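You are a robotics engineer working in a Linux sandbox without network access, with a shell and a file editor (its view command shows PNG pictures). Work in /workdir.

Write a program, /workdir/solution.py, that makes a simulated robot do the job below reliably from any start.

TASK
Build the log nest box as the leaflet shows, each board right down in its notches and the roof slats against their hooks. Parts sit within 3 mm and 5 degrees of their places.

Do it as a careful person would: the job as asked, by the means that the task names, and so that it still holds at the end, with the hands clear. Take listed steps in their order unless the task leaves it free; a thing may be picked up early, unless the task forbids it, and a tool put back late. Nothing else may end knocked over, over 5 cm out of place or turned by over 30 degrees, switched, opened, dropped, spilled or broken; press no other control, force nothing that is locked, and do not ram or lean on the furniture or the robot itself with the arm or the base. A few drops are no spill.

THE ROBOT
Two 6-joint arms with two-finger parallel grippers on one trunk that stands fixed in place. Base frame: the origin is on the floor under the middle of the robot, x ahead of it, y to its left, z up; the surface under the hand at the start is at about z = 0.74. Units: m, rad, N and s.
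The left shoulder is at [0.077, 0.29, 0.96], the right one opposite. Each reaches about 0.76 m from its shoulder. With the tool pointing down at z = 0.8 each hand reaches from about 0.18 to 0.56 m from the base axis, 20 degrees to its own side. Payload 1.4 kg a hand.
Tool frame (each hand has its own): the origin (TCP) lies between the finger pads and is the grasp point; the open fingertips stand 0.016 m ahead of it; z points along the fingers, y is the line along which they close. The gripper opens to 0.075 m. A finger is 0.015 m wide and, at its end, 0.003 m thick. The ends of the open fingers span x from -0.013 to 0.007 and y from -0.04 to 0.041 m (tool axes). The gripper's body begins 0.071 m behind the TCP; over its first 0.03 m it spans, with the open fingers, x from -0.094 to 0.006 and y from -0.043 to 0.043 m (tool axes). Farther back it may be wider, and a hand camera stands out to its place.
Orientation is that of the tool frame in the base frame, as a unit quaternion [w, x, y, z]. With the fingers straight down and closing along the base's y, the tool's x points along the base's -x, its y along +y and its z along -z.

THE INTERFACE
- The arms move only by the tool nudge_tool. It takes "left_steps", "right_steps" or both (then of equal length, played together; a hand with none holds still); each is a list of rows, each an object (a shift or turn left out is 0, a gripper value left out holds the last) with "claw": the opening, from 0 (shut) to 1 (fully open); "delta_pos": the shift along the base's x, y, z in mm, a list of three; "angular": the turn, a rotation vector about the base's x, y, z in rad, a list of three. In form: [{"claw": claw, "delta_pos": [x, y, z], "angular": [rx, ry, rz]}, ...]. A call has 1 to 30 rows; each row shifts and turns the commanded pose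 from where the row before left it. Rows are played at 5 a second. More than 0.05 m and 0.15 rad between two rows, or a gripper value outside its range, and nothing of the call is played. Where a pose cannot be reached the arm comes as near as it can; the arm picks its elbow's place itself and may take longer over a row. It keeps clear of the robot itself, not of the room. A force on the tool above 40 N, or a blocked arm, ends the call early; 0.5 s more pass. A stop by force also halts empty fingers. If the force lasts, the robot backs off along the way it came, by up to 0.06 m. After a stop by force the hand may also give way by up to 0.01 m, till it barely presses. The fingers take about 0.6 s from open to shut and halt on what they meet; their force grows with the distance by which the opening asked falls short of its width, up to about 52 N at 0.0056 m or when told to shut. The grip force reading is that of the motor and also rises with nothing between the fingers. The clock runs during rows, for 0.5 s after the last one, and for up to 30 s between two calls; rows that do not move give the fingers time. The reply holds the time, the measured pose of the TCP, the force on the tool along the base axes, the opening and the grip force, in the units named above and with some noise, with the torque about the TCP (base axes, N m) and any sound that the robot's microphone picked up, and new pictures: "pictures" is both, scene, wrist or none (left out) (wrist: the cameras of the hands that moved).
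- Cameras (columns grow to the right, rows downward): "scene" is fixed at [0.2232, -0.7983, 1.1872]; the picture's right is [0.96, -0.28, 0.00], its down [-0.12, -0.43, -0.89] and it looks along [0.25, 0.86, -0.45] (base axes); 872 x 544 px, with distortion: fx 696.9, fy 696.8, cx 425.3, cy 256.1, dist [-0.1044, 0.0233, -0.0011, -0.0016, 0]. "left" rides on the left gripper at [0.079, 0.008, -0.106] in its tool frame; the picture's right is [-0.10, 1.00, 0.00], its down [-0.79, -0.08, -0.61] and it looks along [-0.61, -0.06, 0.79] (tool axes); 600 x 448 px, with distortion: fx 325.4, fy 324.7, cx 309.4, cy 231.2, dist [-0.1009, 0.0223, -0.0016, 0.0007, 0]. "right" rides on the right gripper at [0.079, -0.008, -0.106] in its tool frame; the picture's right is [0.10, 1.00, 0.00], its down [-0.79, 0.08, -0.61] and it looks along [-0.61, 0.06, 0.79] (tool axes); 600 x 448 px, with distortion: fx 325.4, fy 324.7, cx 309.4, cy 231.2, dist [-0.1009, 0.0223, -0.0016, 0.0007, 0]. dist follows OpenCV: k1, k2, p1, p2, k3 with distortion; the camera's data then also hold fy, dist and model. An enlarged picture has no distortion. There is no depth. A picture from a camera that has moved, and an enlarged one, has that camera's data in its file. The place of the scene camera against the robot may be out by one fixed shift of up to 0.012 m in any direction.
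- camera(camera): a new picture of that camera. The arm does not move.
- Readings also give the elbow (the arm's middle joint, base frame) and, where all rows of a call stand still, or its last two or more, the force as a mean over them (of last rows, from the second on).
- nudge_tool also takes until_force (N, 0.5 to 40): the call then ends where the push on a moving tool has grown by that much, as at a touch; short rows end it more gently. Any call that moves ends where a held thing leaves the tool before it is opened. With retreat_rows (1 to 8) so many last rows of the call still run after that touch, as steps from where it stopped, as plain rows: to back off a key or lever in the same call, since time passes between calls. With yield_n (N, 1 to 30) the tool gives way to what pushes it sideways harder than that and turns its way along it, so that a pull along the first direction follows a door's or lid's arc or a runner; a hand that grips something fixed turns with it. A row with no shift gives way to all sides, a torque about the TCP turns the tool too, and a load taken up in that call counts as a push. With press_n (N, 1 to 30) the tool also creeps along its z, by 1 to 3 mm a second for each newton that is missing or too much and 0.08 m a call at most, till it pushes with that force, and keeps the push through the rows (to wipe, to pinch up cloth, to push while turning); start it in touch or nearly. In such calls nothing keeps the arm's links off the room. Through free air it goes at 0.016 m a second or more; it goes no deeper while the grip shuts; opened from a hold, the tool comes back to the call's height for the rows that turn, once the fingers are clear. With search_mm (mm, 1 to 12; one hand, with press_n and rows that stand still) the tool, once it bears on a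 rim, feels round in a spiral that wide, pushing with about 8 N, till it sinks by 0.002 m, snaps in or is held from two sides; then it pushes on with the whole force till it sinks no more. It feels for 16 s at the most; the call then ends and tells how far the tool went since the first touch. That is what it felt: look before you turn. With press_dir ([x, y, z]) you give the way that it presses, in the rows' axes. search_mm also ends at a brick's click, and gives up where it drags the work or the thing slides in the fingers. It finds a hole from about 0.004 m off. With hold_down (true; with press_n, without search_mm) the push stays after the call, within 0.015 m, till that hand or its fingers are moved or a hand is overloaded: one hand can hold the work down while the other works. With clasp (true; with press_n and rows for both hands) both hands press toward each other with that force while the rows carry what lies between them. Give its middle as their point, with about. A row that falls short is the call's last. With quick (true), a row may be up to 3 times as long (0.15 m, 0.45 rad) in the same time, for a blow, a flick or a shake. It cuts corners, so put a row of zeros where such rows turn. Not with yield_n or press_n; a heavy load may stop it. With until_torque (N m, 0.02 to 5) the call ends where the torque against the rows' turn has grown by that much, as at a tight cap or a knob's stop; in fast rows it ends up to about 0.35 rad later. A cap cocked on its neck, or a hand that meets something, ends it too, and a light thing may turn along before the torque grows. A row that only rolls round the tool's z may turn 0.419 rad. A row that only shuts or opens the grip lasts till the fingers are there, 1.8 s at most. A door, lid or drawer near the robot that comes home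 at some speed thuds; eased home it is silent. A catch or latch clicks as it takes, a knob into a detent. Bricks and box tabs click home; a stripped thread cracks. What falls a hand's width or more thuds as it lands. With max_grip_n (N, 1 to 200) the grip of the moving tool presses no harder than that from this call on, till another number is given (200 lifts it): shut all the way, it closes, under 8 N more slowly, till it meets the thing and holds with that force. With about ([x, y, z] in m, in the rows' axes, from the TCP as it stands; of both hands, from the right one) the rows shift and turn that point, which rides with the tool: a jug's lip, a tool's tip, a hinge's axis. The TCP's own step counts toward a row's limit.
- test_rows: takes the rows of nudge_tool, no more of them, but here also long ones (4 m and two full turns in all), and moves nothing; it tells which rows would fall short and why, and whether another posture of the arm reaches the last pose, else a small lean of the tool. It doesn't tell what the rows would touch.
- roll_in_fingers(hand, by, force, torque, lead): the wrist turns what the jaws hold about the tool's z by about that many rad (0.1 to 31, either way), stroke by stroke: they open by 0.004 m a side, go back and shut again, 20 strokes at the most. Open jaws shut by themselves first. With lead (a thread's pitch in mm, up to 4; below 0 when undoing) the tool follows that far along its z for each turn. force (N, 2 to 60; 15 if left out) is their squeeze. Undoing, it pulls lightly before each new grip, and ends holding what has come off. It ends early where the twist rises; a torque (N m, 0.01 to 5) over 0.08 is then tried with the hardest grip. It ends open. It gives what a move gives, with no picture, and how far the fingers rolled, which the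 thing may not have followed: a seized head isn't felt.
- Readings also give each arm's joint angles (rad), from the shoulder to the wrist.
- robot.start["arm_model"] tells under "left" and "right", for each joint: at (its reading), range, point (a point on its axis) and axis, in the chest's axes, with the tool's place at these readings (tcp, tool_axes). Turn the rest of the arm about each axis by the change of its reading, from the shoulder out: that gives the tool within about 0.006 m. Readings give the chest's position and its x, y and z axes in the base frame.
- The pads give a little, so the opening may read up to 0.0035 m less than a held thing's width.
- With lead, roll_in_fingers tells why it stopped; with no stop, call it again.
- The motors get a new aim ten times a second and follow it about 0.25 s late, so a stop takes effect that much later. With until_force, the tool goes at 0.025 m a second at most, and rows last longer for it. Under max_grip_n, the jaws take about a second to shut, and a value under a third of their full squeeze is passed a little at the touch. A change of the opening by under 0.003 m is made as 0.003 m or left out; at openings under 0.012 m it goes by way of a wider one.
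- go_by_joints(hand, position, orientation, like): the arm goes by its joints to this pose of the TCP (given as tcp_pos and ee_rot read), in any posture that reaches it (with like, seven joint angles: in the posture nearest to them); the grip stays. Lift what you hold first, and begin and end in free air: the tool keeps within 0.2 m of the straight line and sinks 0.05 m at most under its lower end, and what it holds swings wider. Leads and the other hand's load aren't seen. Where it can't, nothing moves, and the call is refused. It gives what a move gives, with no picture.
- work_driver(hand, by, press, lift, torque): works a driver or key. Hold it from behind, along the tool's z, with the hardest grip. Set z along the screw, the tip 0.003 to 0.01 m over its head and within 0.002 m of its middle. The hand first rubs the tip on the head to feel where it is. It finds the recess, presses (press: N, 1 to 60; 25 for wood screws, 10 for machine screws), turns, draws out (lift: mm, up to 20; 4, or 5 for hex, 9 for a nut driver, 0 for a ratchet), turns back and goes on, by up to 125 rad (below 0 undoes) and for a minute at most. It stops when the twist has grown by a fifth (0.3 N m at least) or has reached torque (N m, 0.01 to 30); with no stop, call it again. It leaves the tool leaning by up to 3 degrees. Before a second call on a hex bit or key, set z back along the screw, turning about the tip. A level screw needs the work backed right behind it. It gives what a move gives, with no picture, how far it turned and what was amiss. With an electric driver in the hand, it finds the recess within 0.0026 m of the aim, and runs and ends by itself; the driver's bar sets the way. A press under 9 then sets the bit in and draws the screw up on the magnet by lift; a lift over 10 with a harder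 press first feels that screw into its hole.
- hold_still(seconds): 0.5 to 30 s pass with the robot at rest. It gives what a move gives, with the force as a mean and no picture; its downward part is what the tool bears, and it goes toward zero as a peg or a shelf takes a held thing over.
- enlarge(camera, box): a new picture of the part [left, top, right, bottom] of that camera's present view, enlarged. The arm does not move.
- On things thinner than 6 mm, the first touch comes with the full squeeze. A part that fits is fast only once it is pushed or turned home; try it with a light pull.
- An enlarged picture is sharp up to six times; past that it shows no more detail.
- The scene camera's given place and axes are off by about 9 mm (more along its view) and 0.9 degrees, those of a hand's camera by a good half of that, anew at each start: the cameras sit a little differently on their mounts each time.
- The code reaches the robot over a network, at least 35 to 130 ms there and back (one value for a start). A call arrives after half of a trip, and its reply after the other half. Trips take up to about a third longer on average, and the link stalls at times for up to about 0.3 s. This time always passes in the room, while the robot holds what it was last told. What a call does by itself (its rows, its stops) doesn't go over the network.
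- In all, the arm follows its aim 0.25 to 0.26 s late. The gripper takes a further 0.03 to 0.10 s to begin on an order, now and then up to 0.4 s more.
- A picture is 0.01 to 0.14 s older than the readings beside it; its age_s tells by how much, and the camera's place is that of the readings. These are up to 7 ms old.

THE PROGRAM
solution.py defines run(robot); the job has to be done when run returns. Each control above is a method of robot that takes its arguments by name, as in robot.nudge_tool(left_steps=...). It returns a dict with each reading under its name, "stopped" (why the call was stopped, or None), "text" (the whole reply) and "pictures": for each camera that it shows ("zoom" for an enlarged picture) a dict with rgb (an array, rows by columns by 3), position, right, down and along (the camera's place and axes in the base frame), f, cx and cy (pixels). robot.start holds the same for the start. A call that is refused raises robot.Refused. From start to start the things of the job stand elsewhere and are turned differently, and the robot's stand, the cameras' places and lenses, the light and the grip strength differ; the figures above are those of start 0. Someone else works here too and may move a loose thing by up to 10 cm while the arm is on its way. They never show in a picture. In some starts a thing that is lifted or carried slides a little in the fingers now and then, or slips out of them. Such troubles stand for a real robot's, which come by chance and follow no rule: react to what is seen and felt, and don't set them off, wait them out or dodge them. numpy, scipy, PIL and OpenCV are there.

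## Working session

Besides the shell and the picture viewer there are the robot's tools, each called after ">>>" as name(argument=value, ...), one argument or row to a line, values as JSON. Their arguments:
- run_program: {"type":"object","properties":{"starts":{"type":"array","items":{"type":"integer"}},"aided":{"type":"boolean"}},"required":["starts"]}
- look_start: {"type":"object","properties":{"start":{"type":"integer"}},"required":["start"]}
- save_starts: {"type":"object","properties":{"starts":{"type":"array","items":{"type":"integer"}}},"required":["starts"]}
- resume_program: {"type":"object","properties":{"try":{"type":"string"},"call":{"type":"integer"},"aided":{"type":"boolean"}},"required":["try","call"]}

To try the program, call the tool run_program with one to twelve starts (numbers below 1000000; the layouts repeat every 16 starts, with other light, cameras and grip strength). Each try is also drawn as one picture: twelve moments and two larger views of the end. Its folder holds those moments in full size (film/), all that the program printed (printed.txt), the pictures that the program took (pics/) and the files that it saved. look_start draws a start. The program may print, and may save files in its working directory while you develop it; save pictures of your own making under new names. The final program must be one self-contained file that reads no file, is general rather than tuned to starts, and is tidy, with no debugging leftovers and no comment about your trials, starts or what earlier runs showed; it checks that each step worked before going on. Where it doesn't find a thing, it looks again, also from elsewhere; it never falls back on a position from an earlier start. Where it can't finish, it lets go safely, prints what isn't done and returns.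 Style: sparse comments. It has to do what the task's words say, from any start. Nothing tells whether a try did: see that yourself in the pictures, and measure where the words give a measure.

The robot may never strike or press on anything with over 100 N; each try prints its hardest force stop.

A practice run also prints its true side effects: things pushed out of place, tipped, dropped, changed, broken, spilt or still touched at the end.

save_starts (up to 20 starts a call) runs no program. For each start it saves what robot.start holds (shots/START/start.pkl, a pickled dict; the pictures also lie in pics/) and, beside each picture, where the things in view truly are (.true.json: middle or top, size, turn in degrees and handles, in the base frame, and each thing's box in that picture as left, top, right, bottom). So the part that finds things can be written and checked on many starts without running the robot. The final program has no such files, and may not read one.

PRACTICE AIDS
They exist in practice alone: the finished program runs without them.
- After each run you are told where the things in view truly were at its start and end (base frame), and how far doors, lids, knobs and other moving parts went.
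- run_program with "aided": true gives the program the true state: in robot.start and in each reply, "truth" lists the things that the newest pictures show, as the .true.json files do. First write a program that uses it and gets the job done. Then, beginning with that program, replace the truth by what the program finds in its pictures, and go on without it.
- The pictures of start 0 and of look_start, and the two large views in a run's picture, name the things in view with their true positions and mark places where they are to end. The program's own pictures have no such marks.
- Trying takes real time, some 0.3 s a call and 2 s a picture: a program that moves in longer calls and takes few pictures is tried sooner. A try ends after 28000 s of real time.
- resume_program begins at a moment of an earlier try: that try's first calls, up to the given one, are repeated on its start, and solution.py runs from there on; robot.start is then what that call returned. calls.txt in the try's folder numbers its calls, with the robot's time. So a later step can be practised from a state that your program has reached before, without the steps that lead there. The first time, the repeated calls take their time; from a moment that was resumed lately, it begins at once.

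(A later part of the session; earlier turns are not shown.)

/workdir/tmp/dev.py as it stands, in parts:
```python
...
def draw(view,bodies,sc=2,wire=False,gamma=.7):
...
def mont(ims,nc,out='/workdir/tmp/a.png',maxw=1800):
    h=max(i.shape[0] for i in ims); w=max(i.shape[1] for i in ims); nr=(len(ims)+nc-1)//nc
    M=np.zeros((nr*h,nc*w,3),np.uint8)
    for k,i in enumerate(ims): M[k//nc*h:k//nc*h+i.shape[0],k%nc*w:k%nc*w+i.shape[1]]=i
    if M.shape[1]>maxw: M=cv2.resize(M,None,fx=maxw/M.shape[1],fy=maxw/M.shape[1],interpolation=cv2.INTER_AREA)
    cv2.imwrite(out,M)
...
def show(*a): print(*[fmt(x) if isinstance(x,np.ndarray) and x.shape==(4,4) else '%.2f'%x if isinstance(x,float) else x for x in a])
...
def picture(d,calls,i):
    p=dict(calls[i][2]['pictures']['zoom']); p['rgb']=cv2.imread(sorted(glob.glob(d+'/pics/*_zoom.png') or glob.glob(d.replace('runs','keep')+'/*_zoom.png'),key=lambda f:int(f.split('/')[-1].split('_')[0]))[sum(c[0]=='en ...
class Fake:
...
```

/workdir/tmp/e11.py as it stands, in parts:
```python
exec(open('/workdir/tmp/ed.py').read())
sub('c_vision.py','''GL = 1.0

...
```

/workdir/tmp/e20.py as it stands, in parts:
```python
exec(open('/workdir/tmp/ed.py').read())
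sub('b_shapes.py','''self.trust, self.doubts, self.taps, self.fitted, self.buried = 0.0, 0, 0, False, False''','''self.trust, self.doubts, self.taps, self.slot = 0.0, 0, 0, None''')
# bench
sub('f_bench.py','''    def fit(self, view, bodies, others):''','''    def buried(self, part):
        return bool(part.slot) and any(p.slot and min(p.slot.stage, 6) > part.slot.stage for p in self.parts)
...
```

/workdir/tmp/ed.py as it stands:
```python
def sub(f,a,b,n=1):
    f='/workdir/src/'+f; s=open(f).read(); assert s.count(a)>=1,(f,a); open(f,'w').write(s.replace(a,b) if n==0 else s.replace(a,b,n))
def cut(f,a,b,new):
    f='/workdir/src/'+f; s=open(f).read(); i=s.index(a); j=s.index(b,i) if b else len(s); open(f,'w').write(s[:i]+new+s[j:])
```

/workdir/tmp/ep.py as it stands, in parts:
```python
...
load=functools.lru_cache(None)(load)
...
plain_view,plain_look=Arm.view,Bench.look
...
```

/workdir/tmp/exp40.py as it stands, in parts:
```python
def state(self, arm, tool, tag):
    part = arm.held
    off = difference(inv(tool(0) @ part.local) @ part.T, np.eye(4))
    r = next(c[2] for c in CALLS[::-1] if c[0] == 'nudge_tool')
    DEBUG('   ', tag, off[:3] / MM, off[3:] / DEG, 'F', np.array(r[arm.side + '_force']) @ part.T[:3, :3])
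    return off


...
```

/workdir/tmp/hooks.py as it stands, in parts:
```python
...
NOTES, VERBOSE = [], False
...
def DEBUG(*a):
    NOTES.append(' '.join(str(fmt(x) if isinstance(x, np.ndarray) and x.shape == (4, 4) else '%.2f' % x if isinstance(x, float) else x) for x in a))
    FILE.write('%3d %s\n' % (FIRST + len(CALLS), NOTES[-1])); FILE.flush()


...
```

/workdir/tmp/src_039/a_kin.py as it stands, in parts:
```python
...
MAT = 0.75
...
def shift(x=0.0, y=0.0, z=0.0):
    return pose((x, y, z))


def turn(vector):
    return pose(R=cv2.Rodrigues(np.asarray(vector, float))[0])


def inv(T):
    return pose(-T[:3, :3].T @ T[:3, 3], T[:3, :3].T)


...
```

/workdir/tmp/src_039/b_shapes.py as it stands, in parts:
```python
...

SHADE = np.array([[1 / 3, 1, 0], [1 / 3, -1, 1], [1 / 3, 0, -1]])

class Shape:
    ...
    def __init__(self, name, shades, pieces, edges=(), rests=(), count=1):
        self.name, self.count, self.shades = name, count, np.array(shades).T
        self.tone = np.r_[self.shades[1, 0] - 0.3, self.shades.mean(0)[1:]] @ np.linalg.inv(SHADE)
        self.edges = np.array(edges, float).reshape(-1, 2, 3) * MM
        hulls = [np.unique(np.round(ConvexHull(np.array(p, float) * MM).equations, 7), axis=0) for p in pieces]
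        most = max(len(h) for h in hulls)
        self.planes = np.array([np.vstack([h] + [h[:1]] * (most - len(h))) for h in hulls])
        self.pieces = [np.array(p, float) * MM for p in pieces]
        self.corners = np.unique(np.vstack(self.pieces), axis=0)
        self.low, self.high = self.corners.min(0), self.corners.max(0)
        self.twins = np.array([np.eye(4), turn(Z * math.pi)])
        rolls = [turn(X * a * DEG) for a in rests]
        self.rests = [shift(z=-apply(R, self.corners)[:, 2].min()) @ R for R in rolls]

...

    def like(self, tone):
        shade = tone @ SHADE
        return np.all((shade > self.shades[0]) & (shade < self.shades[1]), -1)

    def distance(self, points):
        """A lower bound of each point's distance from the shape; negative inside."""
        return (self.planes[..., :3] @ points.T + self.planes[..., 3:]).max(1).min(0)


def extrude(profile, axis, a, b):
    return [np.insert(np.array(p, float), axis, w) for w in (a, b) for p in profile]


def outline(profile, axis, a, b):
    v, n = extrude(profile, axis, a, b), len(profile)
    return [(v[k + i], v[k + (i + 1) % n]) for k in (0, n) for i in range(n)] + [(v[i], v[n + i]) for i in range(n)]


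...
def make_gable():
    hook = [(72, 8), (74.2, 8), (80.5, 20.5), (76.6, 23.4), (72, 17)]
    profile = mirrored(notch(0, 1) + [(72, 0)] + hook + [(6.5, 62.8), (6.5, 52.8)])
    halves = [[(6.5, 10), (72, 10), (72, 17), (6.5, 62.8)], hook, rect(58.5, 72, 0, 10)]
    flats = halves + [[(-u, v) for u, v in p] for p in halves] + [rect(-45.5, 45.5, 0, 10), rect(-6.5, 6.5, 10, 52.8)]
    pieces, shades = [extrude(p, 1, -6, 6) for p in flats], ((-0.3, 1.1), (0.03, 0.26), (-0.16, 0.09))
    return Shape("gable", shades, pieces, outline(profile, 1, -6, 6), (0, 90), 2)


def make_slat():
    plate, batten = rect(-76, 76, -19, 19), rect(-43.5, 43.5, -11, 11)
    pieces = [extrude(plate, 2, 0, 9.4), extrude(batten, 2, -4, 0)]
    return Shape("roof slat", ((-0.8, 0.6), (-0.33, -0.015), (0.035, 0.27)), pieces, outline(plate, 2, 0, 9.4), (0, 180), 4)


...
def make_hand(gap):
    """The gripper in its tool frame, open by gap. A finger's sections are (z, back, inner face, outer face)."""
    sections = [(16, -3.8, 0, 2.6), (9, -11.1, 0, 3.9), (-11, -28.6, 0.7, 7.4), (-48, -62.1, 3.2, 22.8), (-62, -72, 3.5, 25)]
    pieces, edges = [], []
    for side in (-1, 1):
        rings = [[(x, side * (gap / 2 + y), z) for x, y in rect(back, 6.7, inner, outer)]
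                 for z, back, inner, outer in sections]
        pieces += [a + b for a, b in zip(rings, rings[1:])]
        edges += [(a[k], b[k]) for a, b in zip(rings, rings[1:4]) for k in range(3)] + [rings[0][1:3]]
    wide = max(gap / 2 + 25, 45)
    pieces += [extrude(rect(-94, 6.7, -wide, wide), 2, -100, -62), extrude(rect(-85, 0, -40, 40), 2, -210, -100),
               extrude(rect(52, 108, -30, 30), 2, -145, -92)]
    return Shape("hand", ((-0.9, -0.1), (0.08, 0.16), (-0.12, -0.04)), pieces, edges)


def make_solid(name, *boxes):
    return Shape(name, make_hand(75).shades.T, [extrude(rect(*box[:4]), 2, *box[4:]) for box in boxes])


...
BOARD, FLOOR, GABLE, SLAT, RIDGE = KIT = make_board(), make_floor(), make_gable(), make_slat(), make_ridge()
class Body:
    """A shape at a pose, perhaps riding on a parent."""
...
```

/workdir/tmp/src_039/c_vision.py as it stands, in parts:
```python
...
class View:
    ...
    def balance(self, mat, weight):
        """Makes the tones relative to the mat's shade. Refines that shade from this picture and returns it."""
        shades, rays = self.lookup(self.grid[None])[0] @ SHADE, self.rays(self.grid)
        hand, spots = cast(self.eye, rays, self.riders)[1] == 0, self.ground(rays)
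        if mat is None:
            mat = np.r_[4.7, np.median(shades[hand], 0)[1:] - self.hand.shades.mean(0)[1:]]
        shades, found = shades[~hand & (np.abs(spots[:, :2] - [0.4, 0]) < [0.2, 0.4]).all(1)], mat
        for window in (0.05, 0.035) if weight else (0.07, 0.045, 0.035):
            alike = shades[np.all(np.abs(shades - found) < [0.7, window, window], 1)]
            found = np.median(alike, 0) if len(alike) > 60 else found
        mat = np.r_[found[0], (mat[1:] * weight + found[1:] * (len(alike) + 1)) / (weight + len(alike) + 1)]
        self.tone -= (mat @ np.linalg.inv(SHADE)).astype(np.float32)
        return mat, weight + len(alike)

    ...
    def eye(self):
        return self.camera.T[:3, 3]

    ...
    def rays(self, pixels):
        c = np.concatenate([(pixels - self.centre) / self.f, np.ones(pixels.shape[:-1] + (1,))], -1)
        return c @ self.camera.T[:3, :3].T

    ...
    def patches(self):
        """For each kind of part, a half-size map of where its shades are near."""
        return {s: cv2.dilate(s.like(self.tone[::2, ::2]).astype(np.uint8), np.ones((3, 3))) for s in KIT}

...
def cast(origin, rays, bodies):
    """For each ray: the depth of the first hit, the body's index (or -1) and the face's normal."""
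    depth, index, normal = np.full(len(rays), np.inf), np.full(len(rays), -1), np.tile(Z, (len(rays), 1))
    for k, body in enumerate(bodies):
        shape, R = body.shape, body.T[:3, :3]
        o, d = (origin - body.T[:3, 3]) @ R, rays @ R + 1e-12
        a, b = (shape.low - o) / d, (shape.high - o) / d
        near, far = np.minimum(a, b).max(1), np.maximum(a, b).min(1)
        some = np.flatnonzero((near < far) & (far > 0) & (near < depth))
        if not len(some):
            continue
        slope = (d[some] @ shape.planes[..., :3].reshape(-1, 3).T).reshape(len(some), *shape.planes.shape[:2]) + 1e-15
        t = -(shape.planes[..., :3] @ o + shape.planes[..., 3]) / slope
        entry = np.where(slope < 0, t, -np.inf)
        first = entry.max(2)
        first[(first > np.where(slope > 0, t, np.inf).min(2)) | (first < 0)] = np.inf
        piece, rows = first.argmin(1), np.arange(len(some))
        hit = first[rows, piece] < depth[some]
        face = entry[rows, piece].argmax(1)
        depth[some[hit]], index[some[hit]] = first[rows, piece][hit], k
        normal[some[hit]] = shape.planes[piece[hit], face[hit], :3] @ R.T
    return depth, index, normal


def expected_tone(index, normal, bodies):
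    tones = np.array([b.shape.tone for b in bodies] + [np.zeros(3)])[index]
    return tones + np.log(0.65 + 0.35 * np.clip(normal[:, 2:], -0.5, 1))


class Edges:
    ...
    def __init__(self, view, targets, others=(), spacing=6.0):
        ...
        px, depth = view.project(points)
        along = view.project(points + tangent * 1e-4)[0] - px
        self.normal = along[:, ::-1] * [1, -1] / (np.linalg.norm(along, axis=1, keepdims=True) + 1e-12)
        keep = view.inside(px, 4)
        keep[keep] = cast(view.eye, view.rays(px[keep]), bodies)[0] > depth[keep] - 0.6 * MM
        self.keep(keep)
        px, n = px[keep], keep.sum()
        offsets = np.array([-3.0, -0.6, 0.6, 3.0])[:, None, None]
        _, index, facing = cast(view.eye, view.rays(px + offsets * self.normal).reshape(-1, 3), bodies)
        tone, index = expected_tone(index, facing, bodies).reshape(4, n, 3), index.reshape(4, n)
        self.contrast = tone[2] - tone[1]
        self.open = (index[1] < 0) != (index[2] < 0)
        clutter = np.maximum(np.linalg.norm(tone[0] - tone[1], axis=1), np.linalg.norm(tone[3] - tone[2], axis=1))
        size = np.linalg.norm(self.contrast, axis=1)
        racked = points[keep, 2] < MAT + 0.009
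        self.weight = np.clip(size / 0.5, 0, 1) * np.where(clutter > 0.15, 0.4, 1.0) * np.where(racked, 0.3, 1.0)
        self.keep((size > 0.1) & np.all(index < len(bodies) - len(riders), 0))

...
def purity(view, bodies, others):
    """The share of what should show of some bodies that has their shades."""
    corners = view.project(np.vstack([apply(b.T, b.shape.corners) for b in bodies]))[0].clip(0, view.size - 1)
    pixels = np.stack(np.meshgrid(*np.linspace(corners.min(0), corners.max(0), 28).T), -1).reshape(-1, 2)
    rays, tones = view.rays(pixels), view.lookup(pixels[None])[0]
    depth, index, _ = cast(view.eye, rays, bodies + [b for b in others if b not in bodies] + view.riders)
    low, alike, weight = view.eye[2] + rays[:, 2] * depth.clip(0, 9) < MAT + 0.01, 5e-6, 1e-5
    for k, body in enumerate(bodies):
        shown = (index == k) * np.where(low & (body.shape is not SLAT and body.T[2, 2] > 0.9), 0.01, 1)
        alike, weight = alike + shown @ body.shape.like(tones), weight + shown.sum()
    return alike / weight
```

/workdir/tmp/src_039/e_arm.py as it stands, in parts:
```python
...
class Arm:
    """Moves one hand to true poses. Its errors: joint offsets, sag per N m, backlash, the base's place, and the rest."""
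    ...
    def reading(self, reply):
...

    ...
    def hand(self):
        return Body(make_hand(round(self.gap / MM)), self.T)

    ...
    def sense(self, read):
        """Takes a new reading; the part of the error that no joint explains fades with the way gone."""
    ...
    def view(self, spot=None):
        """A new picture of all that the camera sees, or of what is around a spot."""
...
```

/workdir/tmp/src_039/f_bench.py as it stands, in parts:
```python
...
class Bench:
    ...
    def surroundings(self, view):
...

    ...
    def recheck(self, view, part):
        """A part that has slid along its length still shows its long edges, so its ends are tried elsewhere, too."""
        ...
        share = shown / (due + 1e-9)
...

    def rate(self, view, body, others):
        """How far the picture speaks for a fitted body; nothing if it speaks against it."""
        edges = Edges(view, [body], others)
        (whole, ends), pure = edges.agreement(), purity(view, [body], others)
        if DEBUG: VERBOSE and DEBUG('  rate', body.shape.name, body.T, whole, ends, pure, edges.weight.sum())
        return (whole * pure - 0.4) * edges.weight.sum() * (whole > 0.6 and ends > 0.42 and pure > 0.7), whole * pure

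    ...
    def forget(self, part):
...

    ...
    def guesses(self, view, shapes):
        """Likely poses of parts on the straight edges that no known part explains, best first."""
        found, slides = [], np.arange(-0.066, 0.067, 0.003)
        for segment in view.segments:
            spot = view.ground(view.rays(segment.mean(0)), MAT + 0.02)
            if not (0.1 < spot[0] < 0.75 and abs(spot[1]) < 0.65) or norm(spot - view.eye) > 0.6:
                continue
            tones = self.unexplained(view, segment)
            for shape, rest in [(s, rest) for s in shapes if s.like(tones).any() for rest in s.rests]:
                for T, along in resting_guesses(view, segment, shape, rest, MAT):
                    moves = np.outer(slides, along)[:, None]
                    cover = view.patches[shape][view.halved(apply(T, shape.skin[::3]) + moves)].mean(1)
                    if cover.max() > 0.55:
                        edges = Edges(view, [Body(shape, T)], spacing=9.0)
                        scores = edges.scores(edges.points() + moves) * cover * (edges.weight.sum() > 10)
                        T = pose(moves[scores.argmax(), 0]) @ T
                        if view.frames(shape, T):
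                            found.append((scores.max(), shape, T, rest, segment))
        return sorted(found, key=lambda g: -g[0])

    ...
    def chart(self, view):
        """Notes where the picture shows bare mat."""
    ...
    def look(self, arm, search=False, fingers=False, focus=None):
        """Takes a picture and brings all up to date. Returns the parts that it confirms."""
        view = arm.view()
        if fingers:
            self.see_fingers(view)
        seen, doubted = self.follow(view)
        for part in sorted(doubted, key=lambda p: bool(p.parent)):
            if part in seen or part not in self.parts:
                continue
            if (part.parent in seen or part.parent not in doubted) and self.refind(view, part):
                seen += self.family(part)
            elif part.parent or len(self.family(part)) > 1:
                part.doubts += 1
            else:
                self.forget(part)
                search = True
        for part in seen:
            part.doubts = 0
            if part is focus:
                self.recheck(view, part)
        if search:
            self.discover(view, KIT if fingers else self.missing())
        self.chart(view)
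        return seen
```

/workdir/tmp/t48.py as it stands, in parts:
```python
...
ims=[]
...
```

```bash
cd /workdir && cat src/e_arm.py; cat tmp/st.py; cat tmp/ed.py; cat tmp/hooks.py; cat build.py; ls tmp/*.py | tr '\n' ' '
```

```text
# ---------------------------------------------------------------- one arm

class Slipped(Exception):
    """A step did not go as planned; the scene has to be looked at again."""


class Arm:
    """Moves one hand to true poses. Its errors: joint offsets, sag per N m, backlash, the base's place, and the rest."""
    OFFSET, SAG, LASH, BASE, REST = slice(0, 6), slice(6, 12), slice(12, 18), slice(18, 24), slice(24, 30)
    USUAL = 1e-3 * np.ravel([[0, 0, 0, 55, 0, 0], [0, 0.8, 1, 12, 4, 0], [-2, 0, 0, 0, -1, 0], [15, 0, -2, 0, -7, 0], [0] * 6])
    SPREAD = 1e-3 * np.ravel([[20, 15, 15, 35, 50, 50], [0, 1, 1.5, 6, 5, 0], [1.5, 0, 0, 0, 1, 1], [7, 7, 6, 6, 6, 0],
                              [1.2, 1.2, 1.2, 5, 5, 5]])
    parent = None

    def __init__(self, robot, side, belief):
        start = robot.start
        self.robot, self.side, self.belief = robot, side, belief
        self.sign = 1 if side == "left" else -1
        self.chain = Chain(start["arm_model"][side], start["chest position"])
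        self.errors, self.lash, self.trim = self.USUAL.copy(), np.zeros(6), np.zeros(6)
        self.held, self.width, self.mat, self.setbacks, self.adrift = None, 0.0, (None, 0), [], False
        self.read = self.command = self.reading(start)
        self.q, self.gap, self.T = self.chain.inverse(self.read), start[side + "_finger_gap"], self.truly(self.read)
        self.mount = inv(self.read) @ camera_pose(start["pictures"][side])
        belief.add(self, np.diag(self.SPREAD ** 2))
        self.camera = belief.add(Body(None, self.T @ self.mount, self), scatter((3, 3, 7), 0.35, self.mount))
        first = View(start["pictures"][side], self.camera)
        self.lens = first.f, first.centre, first.size

    def reading(self, reply):
        return pose(reply[self.side + "_tcp_pos"], Rotation.from_quat(np.roll(reply[self.side + "_ee_rot"], -1)).as_matrix())

    def load(self, q):
        """Roughly the torque that gravity puts on each joint."""
        T, points, axes = self.chain.frames(q)
        places = np.array([points[1:3].mean(0), points[2:4].mean(0), points[4], apply(T, [-0.04, 0, -0.12])])
        weights = np.outer([13.0, 9.0, 4.5, 10.0], -Z)
        return np.array([np.cross(places[k:] - p, weights[k:]).sum(0) @ a for k, p, a in zip((0, 0, 1, 2, 3, 3), points, axes)])

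    def bent(self, q):
        return q + self.errors[self.OFFSET] + self.errors[self.SAG] * self.load(q) + self.errors[self.LASH] * self.lash

    def truly(self, read):
        q = self.chain.inverse(read)
        T = nudged(read, difference(self.chain.forward(self.bent(q)), self.chain.forward(q)))
        return nudged(T, carry(T[:3, 3] - self.chain.point[0]) @ self.errors[self.BASE] + self.errors[self.REST])

    def aim(self, T):
        """What the readings say when the tool is truly at T."""
        read = T
        for _ in range(3):
            read = nudged(read, difference(T, self.truly(read)))
        return read

    def joints_for(self, T):
        """Roughly the joint readings at any array of true poses, and the reach that each leaves to spare."""
        q, reach = self.chain.solve(pose(-self.errors[self.BASE][:3]) @ T)
        return q - self.bent(self.q) + self.q, reach

    def poses_for(self, q):
        return pose(self.errors[self.BASE][:3]) @ self.chain.forward(q + self.bent(self.q) - self.q)

    def slack(self, T, spare=0.012):
        """How far true poses stay from the joints' ends, from the shoulder, and from a straight elbow."""
        q, reach = self.joints_for(T)
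        out = np.linalg.norm((T @ np.r_[self.chain.wrist_in_tool, 1])[..., :2] - self.chain.point[0, :2], axis=-1)
        # The robot limits the joints by their readings; their stops limit the true angles.
        error = self.bent(self.q) - self.q
        low, high = self.chain.low + np.maximum(0.02 - error, 0), self.chain.high - np.maximum(0.02 + error, 0)
        return np.min([reach - spare, out - 0.17, 0.2 * np.minimum(q - low, high - q).min(-1)], 0)

    def reluctance(self, T):
        """A cost for tool poses like those at which something has gone wrong before."""
        gaps = [np.linalg.norm((T - bad)[..., :3, :] * [4, 4, 4, 70], axis=(-2, -1)) for bad in self.setbacks]
        return sum(5 * np.exp(-gap ** 2 / 2) for gap in gaps)

    @property
    def hand(self):
        return Body(make_hand(round(self.gap / MM)), self.T)

    def bodies(self, T):
        """The hand and the forearm with the tool at T."""
        return [Body(self.hand.shape, T)] + [Body(LIMB, pose(p)) for p in self.chain.forearm(T[None])[:, 0]]

    def levers(self):
        T, points, axes = self.chain.frames(self.bent(self.q))
        J = np.c_[np.cross(axes, T[:3, 3] - points), axes].T
        return np.c_[J, J * self.load(self.q), J * self.lash, carry(T[:3, 3] - points[0]), np.eye(6)]

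    def correct(self, d):
        self.errors += d

    def refresh(self):
        self.T = self.truly(self.read)

    def sense(self, read):
        """Takes a new reading; the part of the error that no joint explains fades with the way gone."""
        d, q = difference(read, self.read), self.chain.inverse(read)
        keep = np.ones(30)
        keep[self.REST] = math.exp(-norm(d[:3]) / 0.2 - norm(d[3:]))
        self.errors *= keep
        self.belief.blur(self, np.diag(self.SPREAD ** 2 * (1 - keep ** 2)), keep)
        self.lash = np.clip(self.lash + (q - self.q) / 0.004, -1, 1)
        self.read, self.q = read, q
        self.belief.refresh()

    def flex(self, mm, degrees):
        """Allows for bending that the readings don't show."""
        self.belief.blur(self, block_diag(np.zeros((24, 24)), scatter(mm, degrees)))

    def view(self, spot=None):
        """A new picture of all that the camera sees, or of what is around a spot."""
        f, centre, size = self.lens
        box = np.array([[0, 0], size])
        if spot is not None:
            ray = apply(inv(self.camera.T), spot)
            half = min(0.125 * f / ray[2], size[1] / 2)
            box = np.clip(centre + f * ray[:2] / ray[2], half, size - half) + [[-half], [half]]
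        picture = self.robot.enlarge(camera=self.side, box=box.astype(int).ravel().tolist())["pictures"]["zoom"]
        self.sense(camera_pose(picture) @ inv(self.mount))
        view = View(picture, self.camera, self.hand.shape)
        self.mat = view.balance(*self.mat)
        return view

    def play(self, poses, gap=None, **options):
        """Runs through commanded poses, a row each. Returns why it stopped early, if it did."""
        for first in range(0, len(poses), 30):
            rows, command = [], self.command
            for T in poses[first:first + 30]:
                d, command = difference(T, command), T
                rows.append({"delta_pos": (d[:3] / MM).tolist(), "angular": d[3:].tolist()})
                if gap is not None:
                    rows[-1]["claw"] = min(gap / 0.075, 1.0)
            reply = self.robot.nudge_tool(**{self.side + "_steps": rows}, **options)
            self.command, self.gap = command, reply[self.side + "_finger_gap"]
            self.sense(self.reading(reply))
            if reply["stopped"] or "out of reach" in reply["text"]:
                self.command, self.adrift = self.read, not reply["stopped"]
                return reply["stopped"] or "out of reach"
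        return None

    def anchor(self):
        """After a row has fallen short, the robot's own aim is not known; this sets it anew."""
        if not self.adrift:
            return
        goal = self.chain.feasible(self.read)
        quaternion, like = np.roll(Rotation.from_matrix(goal[:3, :3]).as_quat(), 1), np.insert(self.q, 2, 0)
        with contextlib.suppress(self.robot.Refused):
            reply = self.robot.go_by_joints(hand=self.side, position=goal[:3, 3].tolist(),
                                            orientation=quaternion.tolist(), like=like.tolist())
            self.sense(self.reading(reply))
            self.command, self.adrift = self.read if reply["stopped"] else goal, False

    def rows(self, joints, step):
        """Commanded poses along straight legs in joint space, easing in and out of the whole way."""
        joints = np.array(joints)
        fine = np.vstack([np.linspace(a, b, 8, endpoint=False) for a, b in zip(joints, joints[1:])] + [joints[-1]])
        poses = self.chain.forward(fine)
        moves = np.array([difference(b, a) for a, b in zip(poses, poses[1:])])
        way = np.cumsum(np.maximum(np.linalg.norm(moves[:, :3], axis=1) / step, np.linalg.norm(moves[:, 3:], axis=1) / 0.13))
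        count = int(way[-1] + 1.7)
        sizes = np.minimum(1.0, 0.55 * (1 + np.minimum(np.arange(count), np.arange(count)[::-1])))
        sizes = sizes if sizes.sum() >= way[-1] else np.r_[sizes[:1], 1.0, sizes[1:]]
        marks = np.cumsum(sizes) / sizes.sum() * way[-1]
        return self.chain.forward(np.transpose([np.interp(marks, np.r_[0, way], column) for column in fine.T]))

    def move(self, *stations, step=0.04, gap=None):
        """Goes through true poses by the joints."""
        self.trim = np.zeros(6)
        self.anchor()
        joints = self.chain.limited(np.array([self.command] + [self.aim(T) for T in stations]))
        return self.play(self.rows(joints, step), gap)

    def glide(self, *stations, step=0.012, gap=None, **options):
        """Goes through true poses in straight lines."""
        self.anchor()
        poses = [self.command]
        for T in stations:
            goal = nudged(self.aim(T), self.trim)
            d = difference(goal, poses[-1])
            poses += between(poses[-1], goal, 1 + int(max(norm(d[:3]), 0.25 * norm(d[3:])) / step))
        if DEBUG: norm(self.chain.feasible(poses[-1]) - poses[-1]) > 0.002 and DEBUG('  CLIPPED', difference(self.chain.feasible(poses[-1]), poses[-1]) / np.repeat([MM, DEG], 3))
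        return self.play(self.chain.feasible(np.array(poses[1:])), gap, **options)

    def miss(self, T):
        d = difference(T, self.T)
        return norm(d[:3] * [1, 1, 0.4]) + 0.04 * norm(d[3:])

    def allow_for_lag(self, gain=1.0, axes=(0, 1, 2, 3, 4, 5)):
        """Lets later glides make up for how far friction and weight now keep the tool from its command."""
        self.trim[list(axes)] = np.clip(gain * difference(self.command, self.read), -0.012, 0.012)[list(axes)]

    def line_up(self, T, heights):
        """Comes down toward a true pose by these heights, until the tool is on the line that leads there."""
        for height in heights:
            self.allow_for_lag()
            self.glide(raised(T, height * MM))
            d = difference(T, self.T)
            aside = np.cross(d[:3], (raised(T, 1.0) - T)[:3, 3])
            if DEBUG: DEBUG('  line', height, d[:3] @ (T @ self.held.local)[:3, :3] / MM, d[3:] / DEG)
            if math.hypot(norm(aside), 0.05 * d[5]) < 0.0007:
                break
        self.allow_for_lag(0.9)

    def grip(self, gap, **options):
        return self.play([self.command], gap, **options)
exec(open('/workdir/tmp/dev.py').read())
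import io,base64,zlib
class Recorder: pass
exec(open('/workdir/tmp/hooks.py').read().split('FIRST = 0')[1].split('def snapshot')[0])
def state(run,n):
    st=load(run)[1]
    if 'arm_model' not in st or 'left' not in st['pictures']: st=load('023_start33')[1]
    J=Builder(Fake(st)); J.bench=B=unpack(open(f'/workdir/runs/{run}/state_{n}.txt').read(),None); J.arms,J.belief,J.look=B.arms,B.belief,B.look; return J
_state=state
def state(run,n):
    J=_state(run,n)
    for a in J.arms:
        if not hasattr(a,'lens'): a.lens=(325.,np.array([305,228.]),np.array([600,448]))
    return J
_state2=state
def upgrade(J):
    for a in J.arms: a.adrift=getattr(a,'adrift',False)
    for p in J.bench.parts:
        p.taps=getattr(p,'taps',0)
        if not hasattr(p,'slot'): p.slot=min((s for s in SLOTS if s.shape is p.shape),key=lambda s:norm(misfit(p,s)[0][:3])) if p.fitted else None
    return J
def state(run,n): return upgrade(_state2(run,n))
def sub(f,a,b,n=1):
    f='/workdir/src/'+f; s=open(f).read(); assert s.count(a)>=1,(f,a); open(f,'w').write(s.replace(a,b) if n==0 else s.replace(a,b,n))
def cut(f,a,b,new):
    f='/workdir/src/'+f; s=open(f).read(); i=s.index(a); j=s.index(b,i) if b else len(s); open(f,'w').write(s[:i]+new+s[j:])


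import pickle, time, traceback
np.set_printoptions(precision=2, suppress=True, linewidth=170)
NOTES, VERBOSE = [], False


def fmt(T):
    return '(%.1f %.1f %.1f | %.1f tilt %.1f)' % (*(T[:3, 3] * 1000), heading(T) / DEG, math.acos(min(1, abs(T[2, 2]))) / DEG)


def DEBUG(*a):
    NOTES.append(' '.join(str(fmt(x) if isinstance(x, np.ndarray) and x.shape == (4, 4) else '%.2f' % x if isinstance(x, float) else x) for x in a))
    FILE.write('%3d %s\n' % (FIRST + len(CALLS), NOTES[-1])); FILE.flush()


def bare(r):
    return {**r, 'pictures': {k: {a: b for a, b in p.items() if a != 'rgb'} for k, p in r.get('pictures', {}).items()}}


CALLS = []


class Recorder:
    def __init__(self, robot):
        self.robot, self.start, self.Refused = robot, robot.start, robot.Refused

    def __getattr__(self, name):
        def call(**k):
            t = time.time()
            try:
                r = getattr(self.robot, name)(**k)
            except self.Refused as e:
                CALLS.append((name, k, str(e), time.time() - t)); DEBUG('REFUSED', str(e)[:200])
                raise
            CALLS.append((name, k, bare(r), time.time() - t))
            if name == 'nudge_tool' and 'out of reach' in r['text']: DEBUG('REACH', r['text'].split('out of reach')[1][35:130].split('\n')[0])
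            if r.get('stopped'): DEBUG('STOPPED', r['stopped'], r['text'][:200].replace('\n', ' '))
            return r
        return call


import io, base64, zlib
FIRST = 0


globals().update({'SLOT%d' % k: s for k, s in enumerate(SLOTS)})


def named():
    return {k: v for k, v in globals().items() if isinstance(v, (Shape, type, Slot))}


class Packer(pickle.Pickler):
    def persistent_id(self, obj):
        if isinstance(obj, Recorder): return 'robot'
        if isinstance(obj, (Shape, type, Slot)): return next((k for k, v in named().items() if v is obj), None)


def unpack(text, robot):
    u = pickle.Unpickler(io.BytesIO(zlib.decompress(base64.b64decode(text))))
    u.persistent_load = lambda k: robot if k == 'robot' else globals()[k]
    return u.load()


def snapshot(bench):
    f = io.BytesIO(); Packer(f).dump(bench)
    open('state_%d.txt' % (FIRST + len(CALLS)), 'wb').write(base64.b64encode(zlib.compress(f.getvalue())))


plain_step = Builder.step
Builder.step = lambda self: (snapshot(self.bench), plain_step(self))[1]
inner_run = run
if 'STATE' in globals():
    FIRST = STATE[0]

    def inner_run(robot):
        global Bench
        bench, real = unpack(STATE[1], robot), Bench
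        Bench = lambda robot: bench
        builder = Builder(robot)
        Bench = real
        resumed(builder) if "resumed" in globals() else builder.build()
        builder.wind_up()


def run(robot):
    global FILE
    FILE = open('notes.txt', 'w')
    t = time.time()
    try:
        inner_run(Recorder(robot))
    except Exception:
        print(traceback.format_exc()[-900:]); DEBUG(traceback.format_exc())
    finally:
        print('calls %d, real %.0f s, in calls %.0f s' % (len(CALLS), time.time() - t, sum(c[3] for c in CALLS)))
        pickle.dump((robot.start, CALLS), open('log.pkl', 'wb'))
"""build.py [final | dev | EXPERIMENT.py] [RUN CALL to resume from]: joins src/*.py into solution.py"""
import glob,re,sys
mode=sys.argv[1] if len(sys.argv)>1 else 'dev'
s=''.join(open(f).read() for f in sorted(glob.glob('/workdir/src/[a-z]_*.py')))
if mode=='final':
    s=re.sub(r'(?m)^ *if DEBUG: .*\n','',s); assert 'DEBUG' not in s
else:
    if mode!='dev': s+='\n\n'+open(mode).read()
    if len(sys.argv)>2: s+='\nSTATE=(%s,%r)\n'%(sys.argv[3],open(f'/workdir/runs/{sys.argv[2]}/state_{sys.argv[3]}.txt').read())
    s+=open('/workdir/tmp/hooks.py').read()
compile(s,'solution.py','exec'); open('/workdir/solution.py','w').write(s); print(len(s.splitlines()),'lines')
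tmp/calls.py tmp/dev.py tmp/e1.py tmp/e10.py tmp/e11.py tmp/e12.py tmp/e13.py tmp/e14.py tmp/e15.py tmp/e16.py tmp/e17.py tmp/e18.py tmp/e19.py tmp/e2.py tmp/e20.py tmp/e3.py tmp/e4.py tmp/e5.py tmp/e6.py tmp/e7.py tmp/e8.py tmp/e9.py tmp/ed.py tmp/ep.py tmp/ev.py tmp/exp10.py tmp/exp11.py tmp/exp2.py tmp/exp20.py tmp/exp21.py tmp/exp3.py tmp/exp30.py tmp/exp4.py tmp/exp40.py tmp/exp41.py tmp/exp5.py tmp/exp6.py tmp/exp7.py tmp/exp8.py tmp/exp9.py tmp/fin.py tmp/hooks.py tmp/kin0.py tmp/lagdata.py tmp/list.py tmp/m.py tmp/mont.py tmp/n.py tmp/ov.py tmp/ov2.py tmp/p1.py tmp/pic.py tmp/pk.py tmp/rect.py tmp/rp.py tmp/sq.py tmp/st.py tmp/t1.py tmp/t10.py tmp/t11.py tmp/t12.py tmp/t13.py tmp/t14.py tmp/t15.py tmp/t16.py tmp/t17.py tmp/t18.py tmp/t19.py tmp/t2.py tmp/t20.py tmp/t21.py tmp/t22.py tmp/t23.py tmp/t24.py tmp/t25.py tmp/t26.py tmp/t27.py tmp/t28.py tmp/t29.py tmp/t3.py tmp/t30.py tmp/t31.py tmp/t32.py tmp/t33.py tmp/t34.py tmp/t35.py tmp/t36.py tmp/t37.py tmp/t38.py tmp/t39.py tmp/t4.py tmp/t40.py tmp/t41.py tmp/t42.py tmp/t43.py tmp/t44.py tmp/t45.py tmp/t46.py tmp/t47.py tmp/t48.py tmp/t49.py tmp/t5.py tmp/t50.py tmp/t51.py tmp/t52.py tmp/t53.py tmp/t54.py tmp/t55.py tmp/t56.py tmp/t6.py tmp/t60.py tmp/t61.py tmp/t62.py tmp/t63.py tmp/t64.py tmp/t65.py tmp/t66.py tmp/t67.py tmp/t68.py tmp/t7.py tmp/t70.py tmp/t71.py tmp/t72.py tmp/t8.py tmp/t80.py tmp/t81.py tmp/t82.py tmp/t83.py tmp/t9.py tmp/tc.py tmp/tr.py tmp/w.py 
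```

```bash
cd /workdir && cat > tmp/e.py <<'EOF'
exec(open('/workdir/tmp/ed.py').read())
cut('b_shapes.py','SHADE = np.array','        self.edges = np.array(edges','''# Shades are ranges of log brightness, red over green and green over blue, all against the mat's.
SHADE = np.array([[1 / 3, 1, 0], [1 / 3, -1, 1], [1 / 3, 0, -1]])
PALE, GREEN = ((-0.3, 1.1), (0.03, 0.26), (-0.16, 0.09)), ((-0.8, 0.6), (-0.33, -0.015), (0.035, 0.27))
GREY, BARE = ((-0.9, -0.1), (0.08, 0.16), (-0.12, -0.04)), ((-0.3, 0.3), (0, 0), (0, 0))


def alike(tone, shades):
    shade = tone @ SHADE
    return np.all((shade > shades[..., 0]) & (shade < shades[..., 1]), -1)


class Shape:
    """A union of convex pieces with their shades, the edges that a camera can see on it, and the ways in which it can lie."""

    def __init__(self, name, shades, pieces, edges=(), rests=(), count=1):
        self.name, self.count, self.shades = name, count, np.broadcast_to(shades, (len(pieces), 3, 2))
''')
cut('b_shapes.py','    def like(self, tone):','    def distance','')
sub('b_shapes.py','''    pieces, shades = [extrude(p, 1, -6, 6) for p in flats], ((-0.3, 1.1), (0.03, 0.26), (-0.16, 0.09))
    return Shape("gable", shades, pieces, outline''','''    return Shape("gable", PALE, [extrude(p, 1, -6, 6) for p in flats], outline''')
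sub('b_shapes.py','''((-0.8, 0.6), (-0.33, -0.015), (0.035, 0.27)), pieces, outline(plate, 2, 0, 9.4), (0, 180), 4)''','''(GREEN, PALE), pieces, outline(plate, 2, 0, 9.4) + outline(batten, 2, -4, 0), (0, 180), 4)''')
sub('b_shapes.py','''Shape("hand", ((-0.9, -0.1), (0.08, 0.16), (-0.12, -0.04)), pieces''','''Shape("hand", GREY, pieces''')
sub('b_shapes.py','make_hand(75).shades.T','GREY')
sub('c_vision.py','self.hand.shades.mean(0)[1:]','np.mean(GREY, 1)[1:]')
sub('c_vision.py','''        return {s: cv2.dilate(s.like(self.tone[::2, ::2]).astype(np.uint8), np.ones((3, 3))) for s in KIT}''','''        maps = {s: alike(self.tone[::2, ::2, None], np.unique(s.shades, axis=0)).any(2) for s in KIT}
        return {s: cv2.dilate(maps[s].astype(np.uint8), np.ones((3, 3))) for s in KIT}''')
sub('c_vision.py','''the body's index (or -1) and the face's normal."""
    depth, index, normal = np.full(len(rays), np.inf), np.full(len(rays), -1), np.tile(Z, (len(rays), 1))
''','''the body's index (or -1), and the face's normal and shades."""
    depth, index = np.full(len(rays), np.inf), np.full(len(rays), -1)
    normal, shades = np.tile(Z, (len(rays), 1)), np.tile(BARE, (len(rays), 1, 1))
''')
sub('c_vision.py','''        normal[some[hit]] = shape.planes[piece[hit], face[hit], :3] @ R.T
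    return depth, index, normal
''','''        normal[some[hit]], shades[some[hit]] = shape.planes[piece[hit], face[hit], :3] @ R.T, shape.shades[piece[hit]]
    return depth, index, normal, shades
''')
cut('c_vision.py','def expected_tone','    return tones + np.log','''def expected_tone(normal, shades):
    tones = np.c_[shades[:, 0, 1] - 0.3, shades[:, 1:].mean(2)] @ np.linalg.inv(SHADE)
''')
sub('c_vision.py','''_, index, facing = cast(view.eye, view.rays(px + offsets * self.normal).reshape(-1, 3), bodies)
        tone, index = expected_tone(index, facing, bodies).reshape''','''_, index, *faces = cast(view.eye, view.rays(px + offsets * self.normal).reshape(-1, 3), bodies)
        tone, index = expected_tone(*faces).reshape''')
cut('c_vision.py','    depth, index, _ = cast(view.eye, rays, bodies + [b',None,'''    depth, index, _, shades = cast(view.eye, rays, bodies + [b for b in others if b not in bodies] + view.riders)
    low = view.eye[2] + rays[:, 2] * depth.clip(0, 9) < MAT + 0.01
    weight = sum((index == k) * np.where(low & (b.shape is not SLAT and b.T[2, 2] > 0.9), 0.01, 1) for k, b in enumerate(bodies))
    return (weight @ alike(tones, shades) + 5e-6) / (weight.sum() + 1e-5)
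''')
sub('f_bench.py','if s.like(tones).any()','if alike(tones, s.shades[0]).any()')
EOF
python tmp/e.py; grep -n "\.like\|\.tone\b\|\.shades" src/*.py; cat tmp/rp.py; cat tmp/ov2.py
```

```text
src/b_shapes.py:20:        self.name, self.count, self.shades = name, count, np.broadcast_to(shades, (len(pieces), 3, 2))
src/c_vision.py:17:        self.tone = np.log(cv2.GaussianBlur(self.rgb.astype(np.float32), (0, 0), 0.8) + 20)
src/c_vision.py:31:        self.tone -= (mat @ np.linalg.inv(SHADE)).astype(np.float32)
src/c_vision.py:61:        return cv2.remap(self.tone, p[..., 0], p[..., 1], cv2.INTER_LINEAR, borderMode=cv2.BORDER_REPLICATE)
src/c_vision.py:66:        maps = {s: alike(self.tone[::2, ::2, None], np.unique(s.shades, axis=0)).any(2) for s in KIT}
src/c_vision.py:76:        small = cv2.resize(self.tone, None, fx=0.5, fy=0.5, interpolation=cv2.INTER_AREA)
src/c_vision.py:91:        planes = self.tone.mean(2) * 95 + 150, (self.tone[..., 0] - self.tone[..., 1]) * 200 + 100
src/c_vision.py:120:        normal[some[hit]], shades[some[hit]] = shape.planes[piece[hit], face[hit], :3] @ R.T, shape.shades[piece[hit]]
src/f_bench.py:202:            for shape, rest in [(s, rest) for s in shapes if alike(tones, s.shades[0]).any() for rest in s.rests]:
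"""rp(run, upto, hook): replays a run with its own solution.py, giving the namespace and the views"""
import glob,os
exec(open('/workdir/tmp/dev.py').read())
def rp(run,want,code=None,verbose=False):
    src=code or open(f'/workdir/runs/{run}/solution.py').read(); G={}
    exec(compile(src.split('\nimport pickle, time, traceback')[0],'sol','exec'),G)
    r=Replay(run); out={}
    G['DEBUG']=(lambda *a:show(r.i,*a)) if verbose else (lambda *a:None); G['VERBOSE']=verbose==2; G['CALLS']=[(0,0,{'text':''})]
    look,view=G['Bench'].look,G['Arm'].view
    def v(s): G['LAST']=view(s); return G['LAST']
    def l(s,arm,*a,**k):
        x=look(s,arm,*a,**k); G['BENCH']=s
        if r.i-1 in want: out[r.i-1]=want[r.i-1](G,s,G['LAST'])
        if r.i>max(want): raise EOFError
        return x
    G['Bench'].look,G['Arm'].view=l,v
    try: G['run'](r)
    except EOFError: pass
    return out
def crop(box=None,sc=3,wire=False):
    def f(G,B,v):
        globals()['Edges']=G['Edges']; im=draw(v,B.parts,sc,wire)
        return im if box is None else im[int(box[1]*sc):int(box[3]*sc),int(box[0]*sc):int(box[2]*sc)]
    return f
if __name__=='__main__' and sys.argv[0].endswith('rp.py'):
    box=eval(sys.argv[2]);sc=float(sys.argv[3]);o=rp(sys.argv[1],{int(a):crop(box,sc) for a in sys.argv[5:]});mont(list(o.values()),int(sys.argv[4]))
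"""ov2.py RUN STATE NCOL SCALE CALLS : overlays in a replayed step"""
exec(open('/workdir/tmp/ep.py').read())
ims=[]; want=list(map(int,sys.argv[5:]))
def hook(J,arm,v,i,truth):
    print(i,end=' ')
    if i in want:
        im=draw(v,J.bench.parts,float(sys.argv[4])*448/v.size[1]); cv2.putText(im,str(i),(5,20),0,.7,(0,0,255),2); ims.append(im)
episode(sys.argv[1],int(sys.argv[2]),hook); mont(ims,int(sys.argv[3]))
```

```bash
cd /workdir && cat tmp/ep.py; ls runs/039_start82/state_* | tr '\n' ' '; grep -h "slipped out" runs/0[23]*/notes.txt | sed 's/^ *[0-9]* //' | sort | uniq -c; ls -d runs/0[23]* | wc -l
```

```text
"""episode(run, n, hook): replays one step from a snapshot with the present src"""
exec(open('/workdir/tmp/st.py').read())
load=functools.lru_cache(None)(load)
def states(run): return sorted(int(f.split('_')[-1][:-4]) for f in glob.glob(f'/workdir/runs/{run}/state_*'))
find_route=lambda arm,goal,*a:[goal]
plain_view,plain_look=Arm.view,Bench.look
def episode(run,n,hook,J=None):
    d,start,calls=load(run); J=J or state(run,n); at=[n]; f=Fake(start); last=[None]
    def kind(i):
        if i>=len(calls): raise EOFError
        c=calls[i]
        if c[0]=='enlarge': return 'look'
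        rows=next(v for k,v in c[1].items() if 'steps' in k)
        return 'grip' if len(rows)==1 and 'claw' in rows[0] and norm(rows[0]['delta_pos'])<1e-6 else 'move'
    def advance():
        c=calls[at[0]]; arm=J.arms['right_steps' in c[1]]; arm.gap=c[2][arm.side+'_finger_gap']; arm.sense(arm.reading(c[2])); arm.command=arm.read; at[0]+=1
    def play(s,poses,gap=None,**k):
        while kind(at[0])=='move': advance()
    def grip(s,gap,**k):
        play(s,[])
        if kind(at[0])!='grip': raise EOFError
        advance()
    def view(s,spot=None):
        play(s,[])
        if kind(at[0])!='look' or calls[at[0]][1]['camera']!=s.side: raise EOFError
        s.robot=f; f.pic=picture(d,calls,at[0]); at[0]+=1; last[0]=plain_view(s); return last[0]
    def look(arm,*a,**k):
        r=Bench.look(J.bench,arm,*a,**k); hook(J,arm,last[0],at[0],calls[at[0]-1][2].get('truth')); return r
    def watch(arm,*a,**k):
        r=Bench.watch(J.bench,arm,*a,**k); hook(J,arm,last[0],at[0],calls[at[0]-1][2].get('truth')); return r
    Arm.play,Arm.grip,Arm.view,J.look,J.bench.watch=play,grip,view,look,watch
    try: J.step()
    except EOFError: return 'diverged at %d'%at[0]
    except Slipped as e: return str(e)
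def centre(p): return apply(p.T,(p.shape.low+p.shape.high)/2)
def error(J,p,truth):
    fl=[np.array(t['centre']) for t in truth if 'floor' in t['name']]; c=[np.array(t['centre']) for t in truth if p.shape.name in t['name']]
    if not fl or not c or not J.floor: return None
    e=min((centre(p)-centre(J.floor)-(k-fl[0]) for k in c),key=norm)
    return e if norm(e)<.012 else None
runs/039_start82/state_106.txt runs/039_start82/state_134.txt runs/039_start82/state_163.txt runs/039_start82/state_194.txt runs/039_start82/state_20.txt runs/039_start82/state_225.txt runs/039_start82/state_255.txt runs/039_start82/state_285.txt runs/039_start82/state_320.txt runs/039_start82/state_350.txt runs/039_start82/state_378.txt runs/039_start82/state_407.txt runs/039_start82/state_440.txt runs/039_start82/state_467.txt runs/039_start82/state_492.txt runs/039_start82/state_499.txt runs/039_start82/state_512.txt runs/039_start82/state_545.txt runs/039_start82/state_572.txt runs/039_start82/state_575.txt runs/039_start82/state_614.txt runs/039_start82/state_64.txt runs/039_start82/state_77.txt       1 TROUBLE a gable slipped out of the left hand
      3 TROUBLE a ridge slipped out of the right hand
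      1 TROUBLE a roof slat slipped out of the left hand
      9 TROUBLE a roof slat slipped out of the right hand
      7 TROUBLE a wall board slipped out of the left hand
100
```

```bash
cd /workdir && cat > tmp/e.py <<'EOF'
exec(open('/workdir/tmp/ed.py').read())
open('/workdir/src/c_vision.py','a').write('''

def other_side_up(view, body, others):
    """A slat has the same outline either way up; only its pale batten tells."""
    flipped, others = Body(SLAT, body.T @ shift(z=SLAT.high[2]) @ turn(X * math.pi)), [b for b in others if b is not body]
    return body.shape is SLAT and purity(view, [flipped], others) > max(purity(view, [body], others) + 0.1, 0.75)
''')
sub('f_bench.py','''        return (whole * pure - 0.4) * edges.weight.sum() * (whole > 0.6 and ends > 0.42 and pure > 0.7), whole * pure''',
'''        likely = whole > 0.6 and ends > 0.42 and pure > 0.7 and not other_side_up(view, body, others)
        return (whole * pure - 0.4) * edges.weight.sum() * likely, whole * pure''')
sub('f_bench.py','''        for part in seen:
            part.doubts = 0
            if part is focus:
                self.recheck(view, part)
''','''        for part in dict.fromkeys(seen):
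            part.doubts = 0
            if not part.parent and other_side_up(view, part, self.surroundings(view)):
                self.forget(part)
                search = True
            elif part is focus:
                self.recheck(view, part)
''')
sub('f_bench.py','''        self.chart(view)
        return seen''','''        self.chart(view)
        return [p for p in seen if p in self.parts]''')
EOF
python tmp/e.py; cat > tmp/t90.py <<'EOF'
exec(open('/workdir/tmp/ep.py').read())
run='039_start82'; d,start,calls=load(run); J=state(run,499); f=Fake(start); DEBUG=show; VERBOSE=True; ims=[]
for i in range(499,515):
    c=calls[i]
    if c[0]=='enlarge':
        arm=J.arms[c[1]['camera']=='right']; arm.robot=f; f.pic=picture(d,calls,i); print('---',i+1)
        last=[]
        def view(s,spot=None): last.append(plain_view(s)); return last[-1]
        Arm.view=view
        J.bench.look(arm,search=True); v=last[-1]
        for p in J.bench.parts:
            if p.shape is SLAT and not p.parent:
                o=[b for b in J.bench.surroundings(v) if b is not p]
                show('slat',p.T,p.T[2,2],p.trust,purity(v,[p],o),purity(v,[Body(SLAT, p.T @ shift(z=SLAT.high[2]) @ turn(X * math.pi))],o))
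        ims.append(draw(v,J.bench.parts,1))
    else:
        arm=J.arms['right_steps' in c[1]]; arm.gap=c[2][arm.side+'_finger_gap']; arm.sense(arm.reading(c[2]))
mont(ims,3)
print([t for t in calls[513][2]['truth'] if 'slat' in t['name']])
EOF
python tmp/t90.py
```

```text
--- 502
  follow ridge 41/47  slat 12/14 floor 58/78 board 58/78 board 58/78 gable 58/78 gable 58/78  slat 81/105
  rate roof slat (378.6 -203.6 759.4 | 178.6 tilt 0.0) 0.90 0.79 0.97 107.37
found roof slat (378.6 -203.6 759.4 | 178.6 tilt 0.0) 50.97 0
slat (436.7 -338.3 754.2 | 172.4 tilt 0.1) 1.00 100 1.00 1.00
slat (378.6 -203.6 759.4 | 178.6 tilt 0.0) -1.00 50.97 0.97 0.61
--- 504
  follow ridge 23/24  slat 9/10 floor 56/68 gable 56/68 gable 56/68  slat 83/124  slat 74/82
slat (436.7 -338.3 754.2 | 172.4 tilt 0.1) 1.00 100 0.96 0.96
slat (378.4 -203.6 759.4 | 178.5 tilt 0.0) -1.00 84.30 0.97 0.67
--- 506
  follow ridge 32/40 floor 115/177 board 115/177 board 115/177 board 115/177 board 115/177 board 115/177 gable 115/177  slat 35/50  slat 49/54
slat (436.7 -338.3 754.1 | 172.4 tilt 0.1) 1.00 100 0.50 0.50
slat (378.5 -203.6 759.5 | 178.5 tilt 0.0) -1.00 100 0.98 0.72
--- 509
  follow ridge 34/37 floor 88/117 board 88/117 board 88/117 board 88/117 board 88/117 board 88/117 gable 88/117 gable 88/117  slat 65/88
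slat (436.7 -338.2 754.1 | 172.4 tilt 0.1) 1.00 100 0.50 0.50
slat (378.5 -203.6 759.5 | 178.5 tilt 0.0) -1.00 100 0.50 0.50
--- 512
  follow  slat 62/64 floor 39/72 board 39/72  slat 68/81
slat (436.7 -338.2 754.1 | 172.4 tilt 0.1) 1.00 100 1.00 0.66
slat (378.6 -203.5 759.5 | 178.5 tilt 0.1) -1.00 100 0.90 0.53
--- 514
  follow  slat 62/74 floor 84/166 board 84/166 board 84/166 board 84/166 board 84/166 gable 84/166  slat 136/151
slat (436.7 -338.2 754.1 | 172.4 tilt 0.1) 1.00 100 0.95 0.67
slat (378.7 -203.5 759.5 | 178.5 tilt 0.0) -1.00 100 0.99 0.72
[{'name': 'green roof slat', 'centre': [0.362, -0.209, 0.757], 'size': [0.038, 0.152, 0.014], 'yaw': 88.0, 'tilt': 180, 'foot_top_z': [0.75, 0.764]}, {'name': 'green roof slat', 'centre': [0.403, -0.01, 0.895], 'size': [0.038, 0.152, 0.014], 'yaw': -84.0, 'tilt': 35, 'foot_top_z': [0.879, 0.912]}, {'name': 'green roof slat', 'centre': [0.416, -0.125, 0.895], 'size': [0.038, 0.152, 0.014], 'yaw': -84.0, 'tilt': 35, 'foot_top_z': [0.879, 0.912]}]
```

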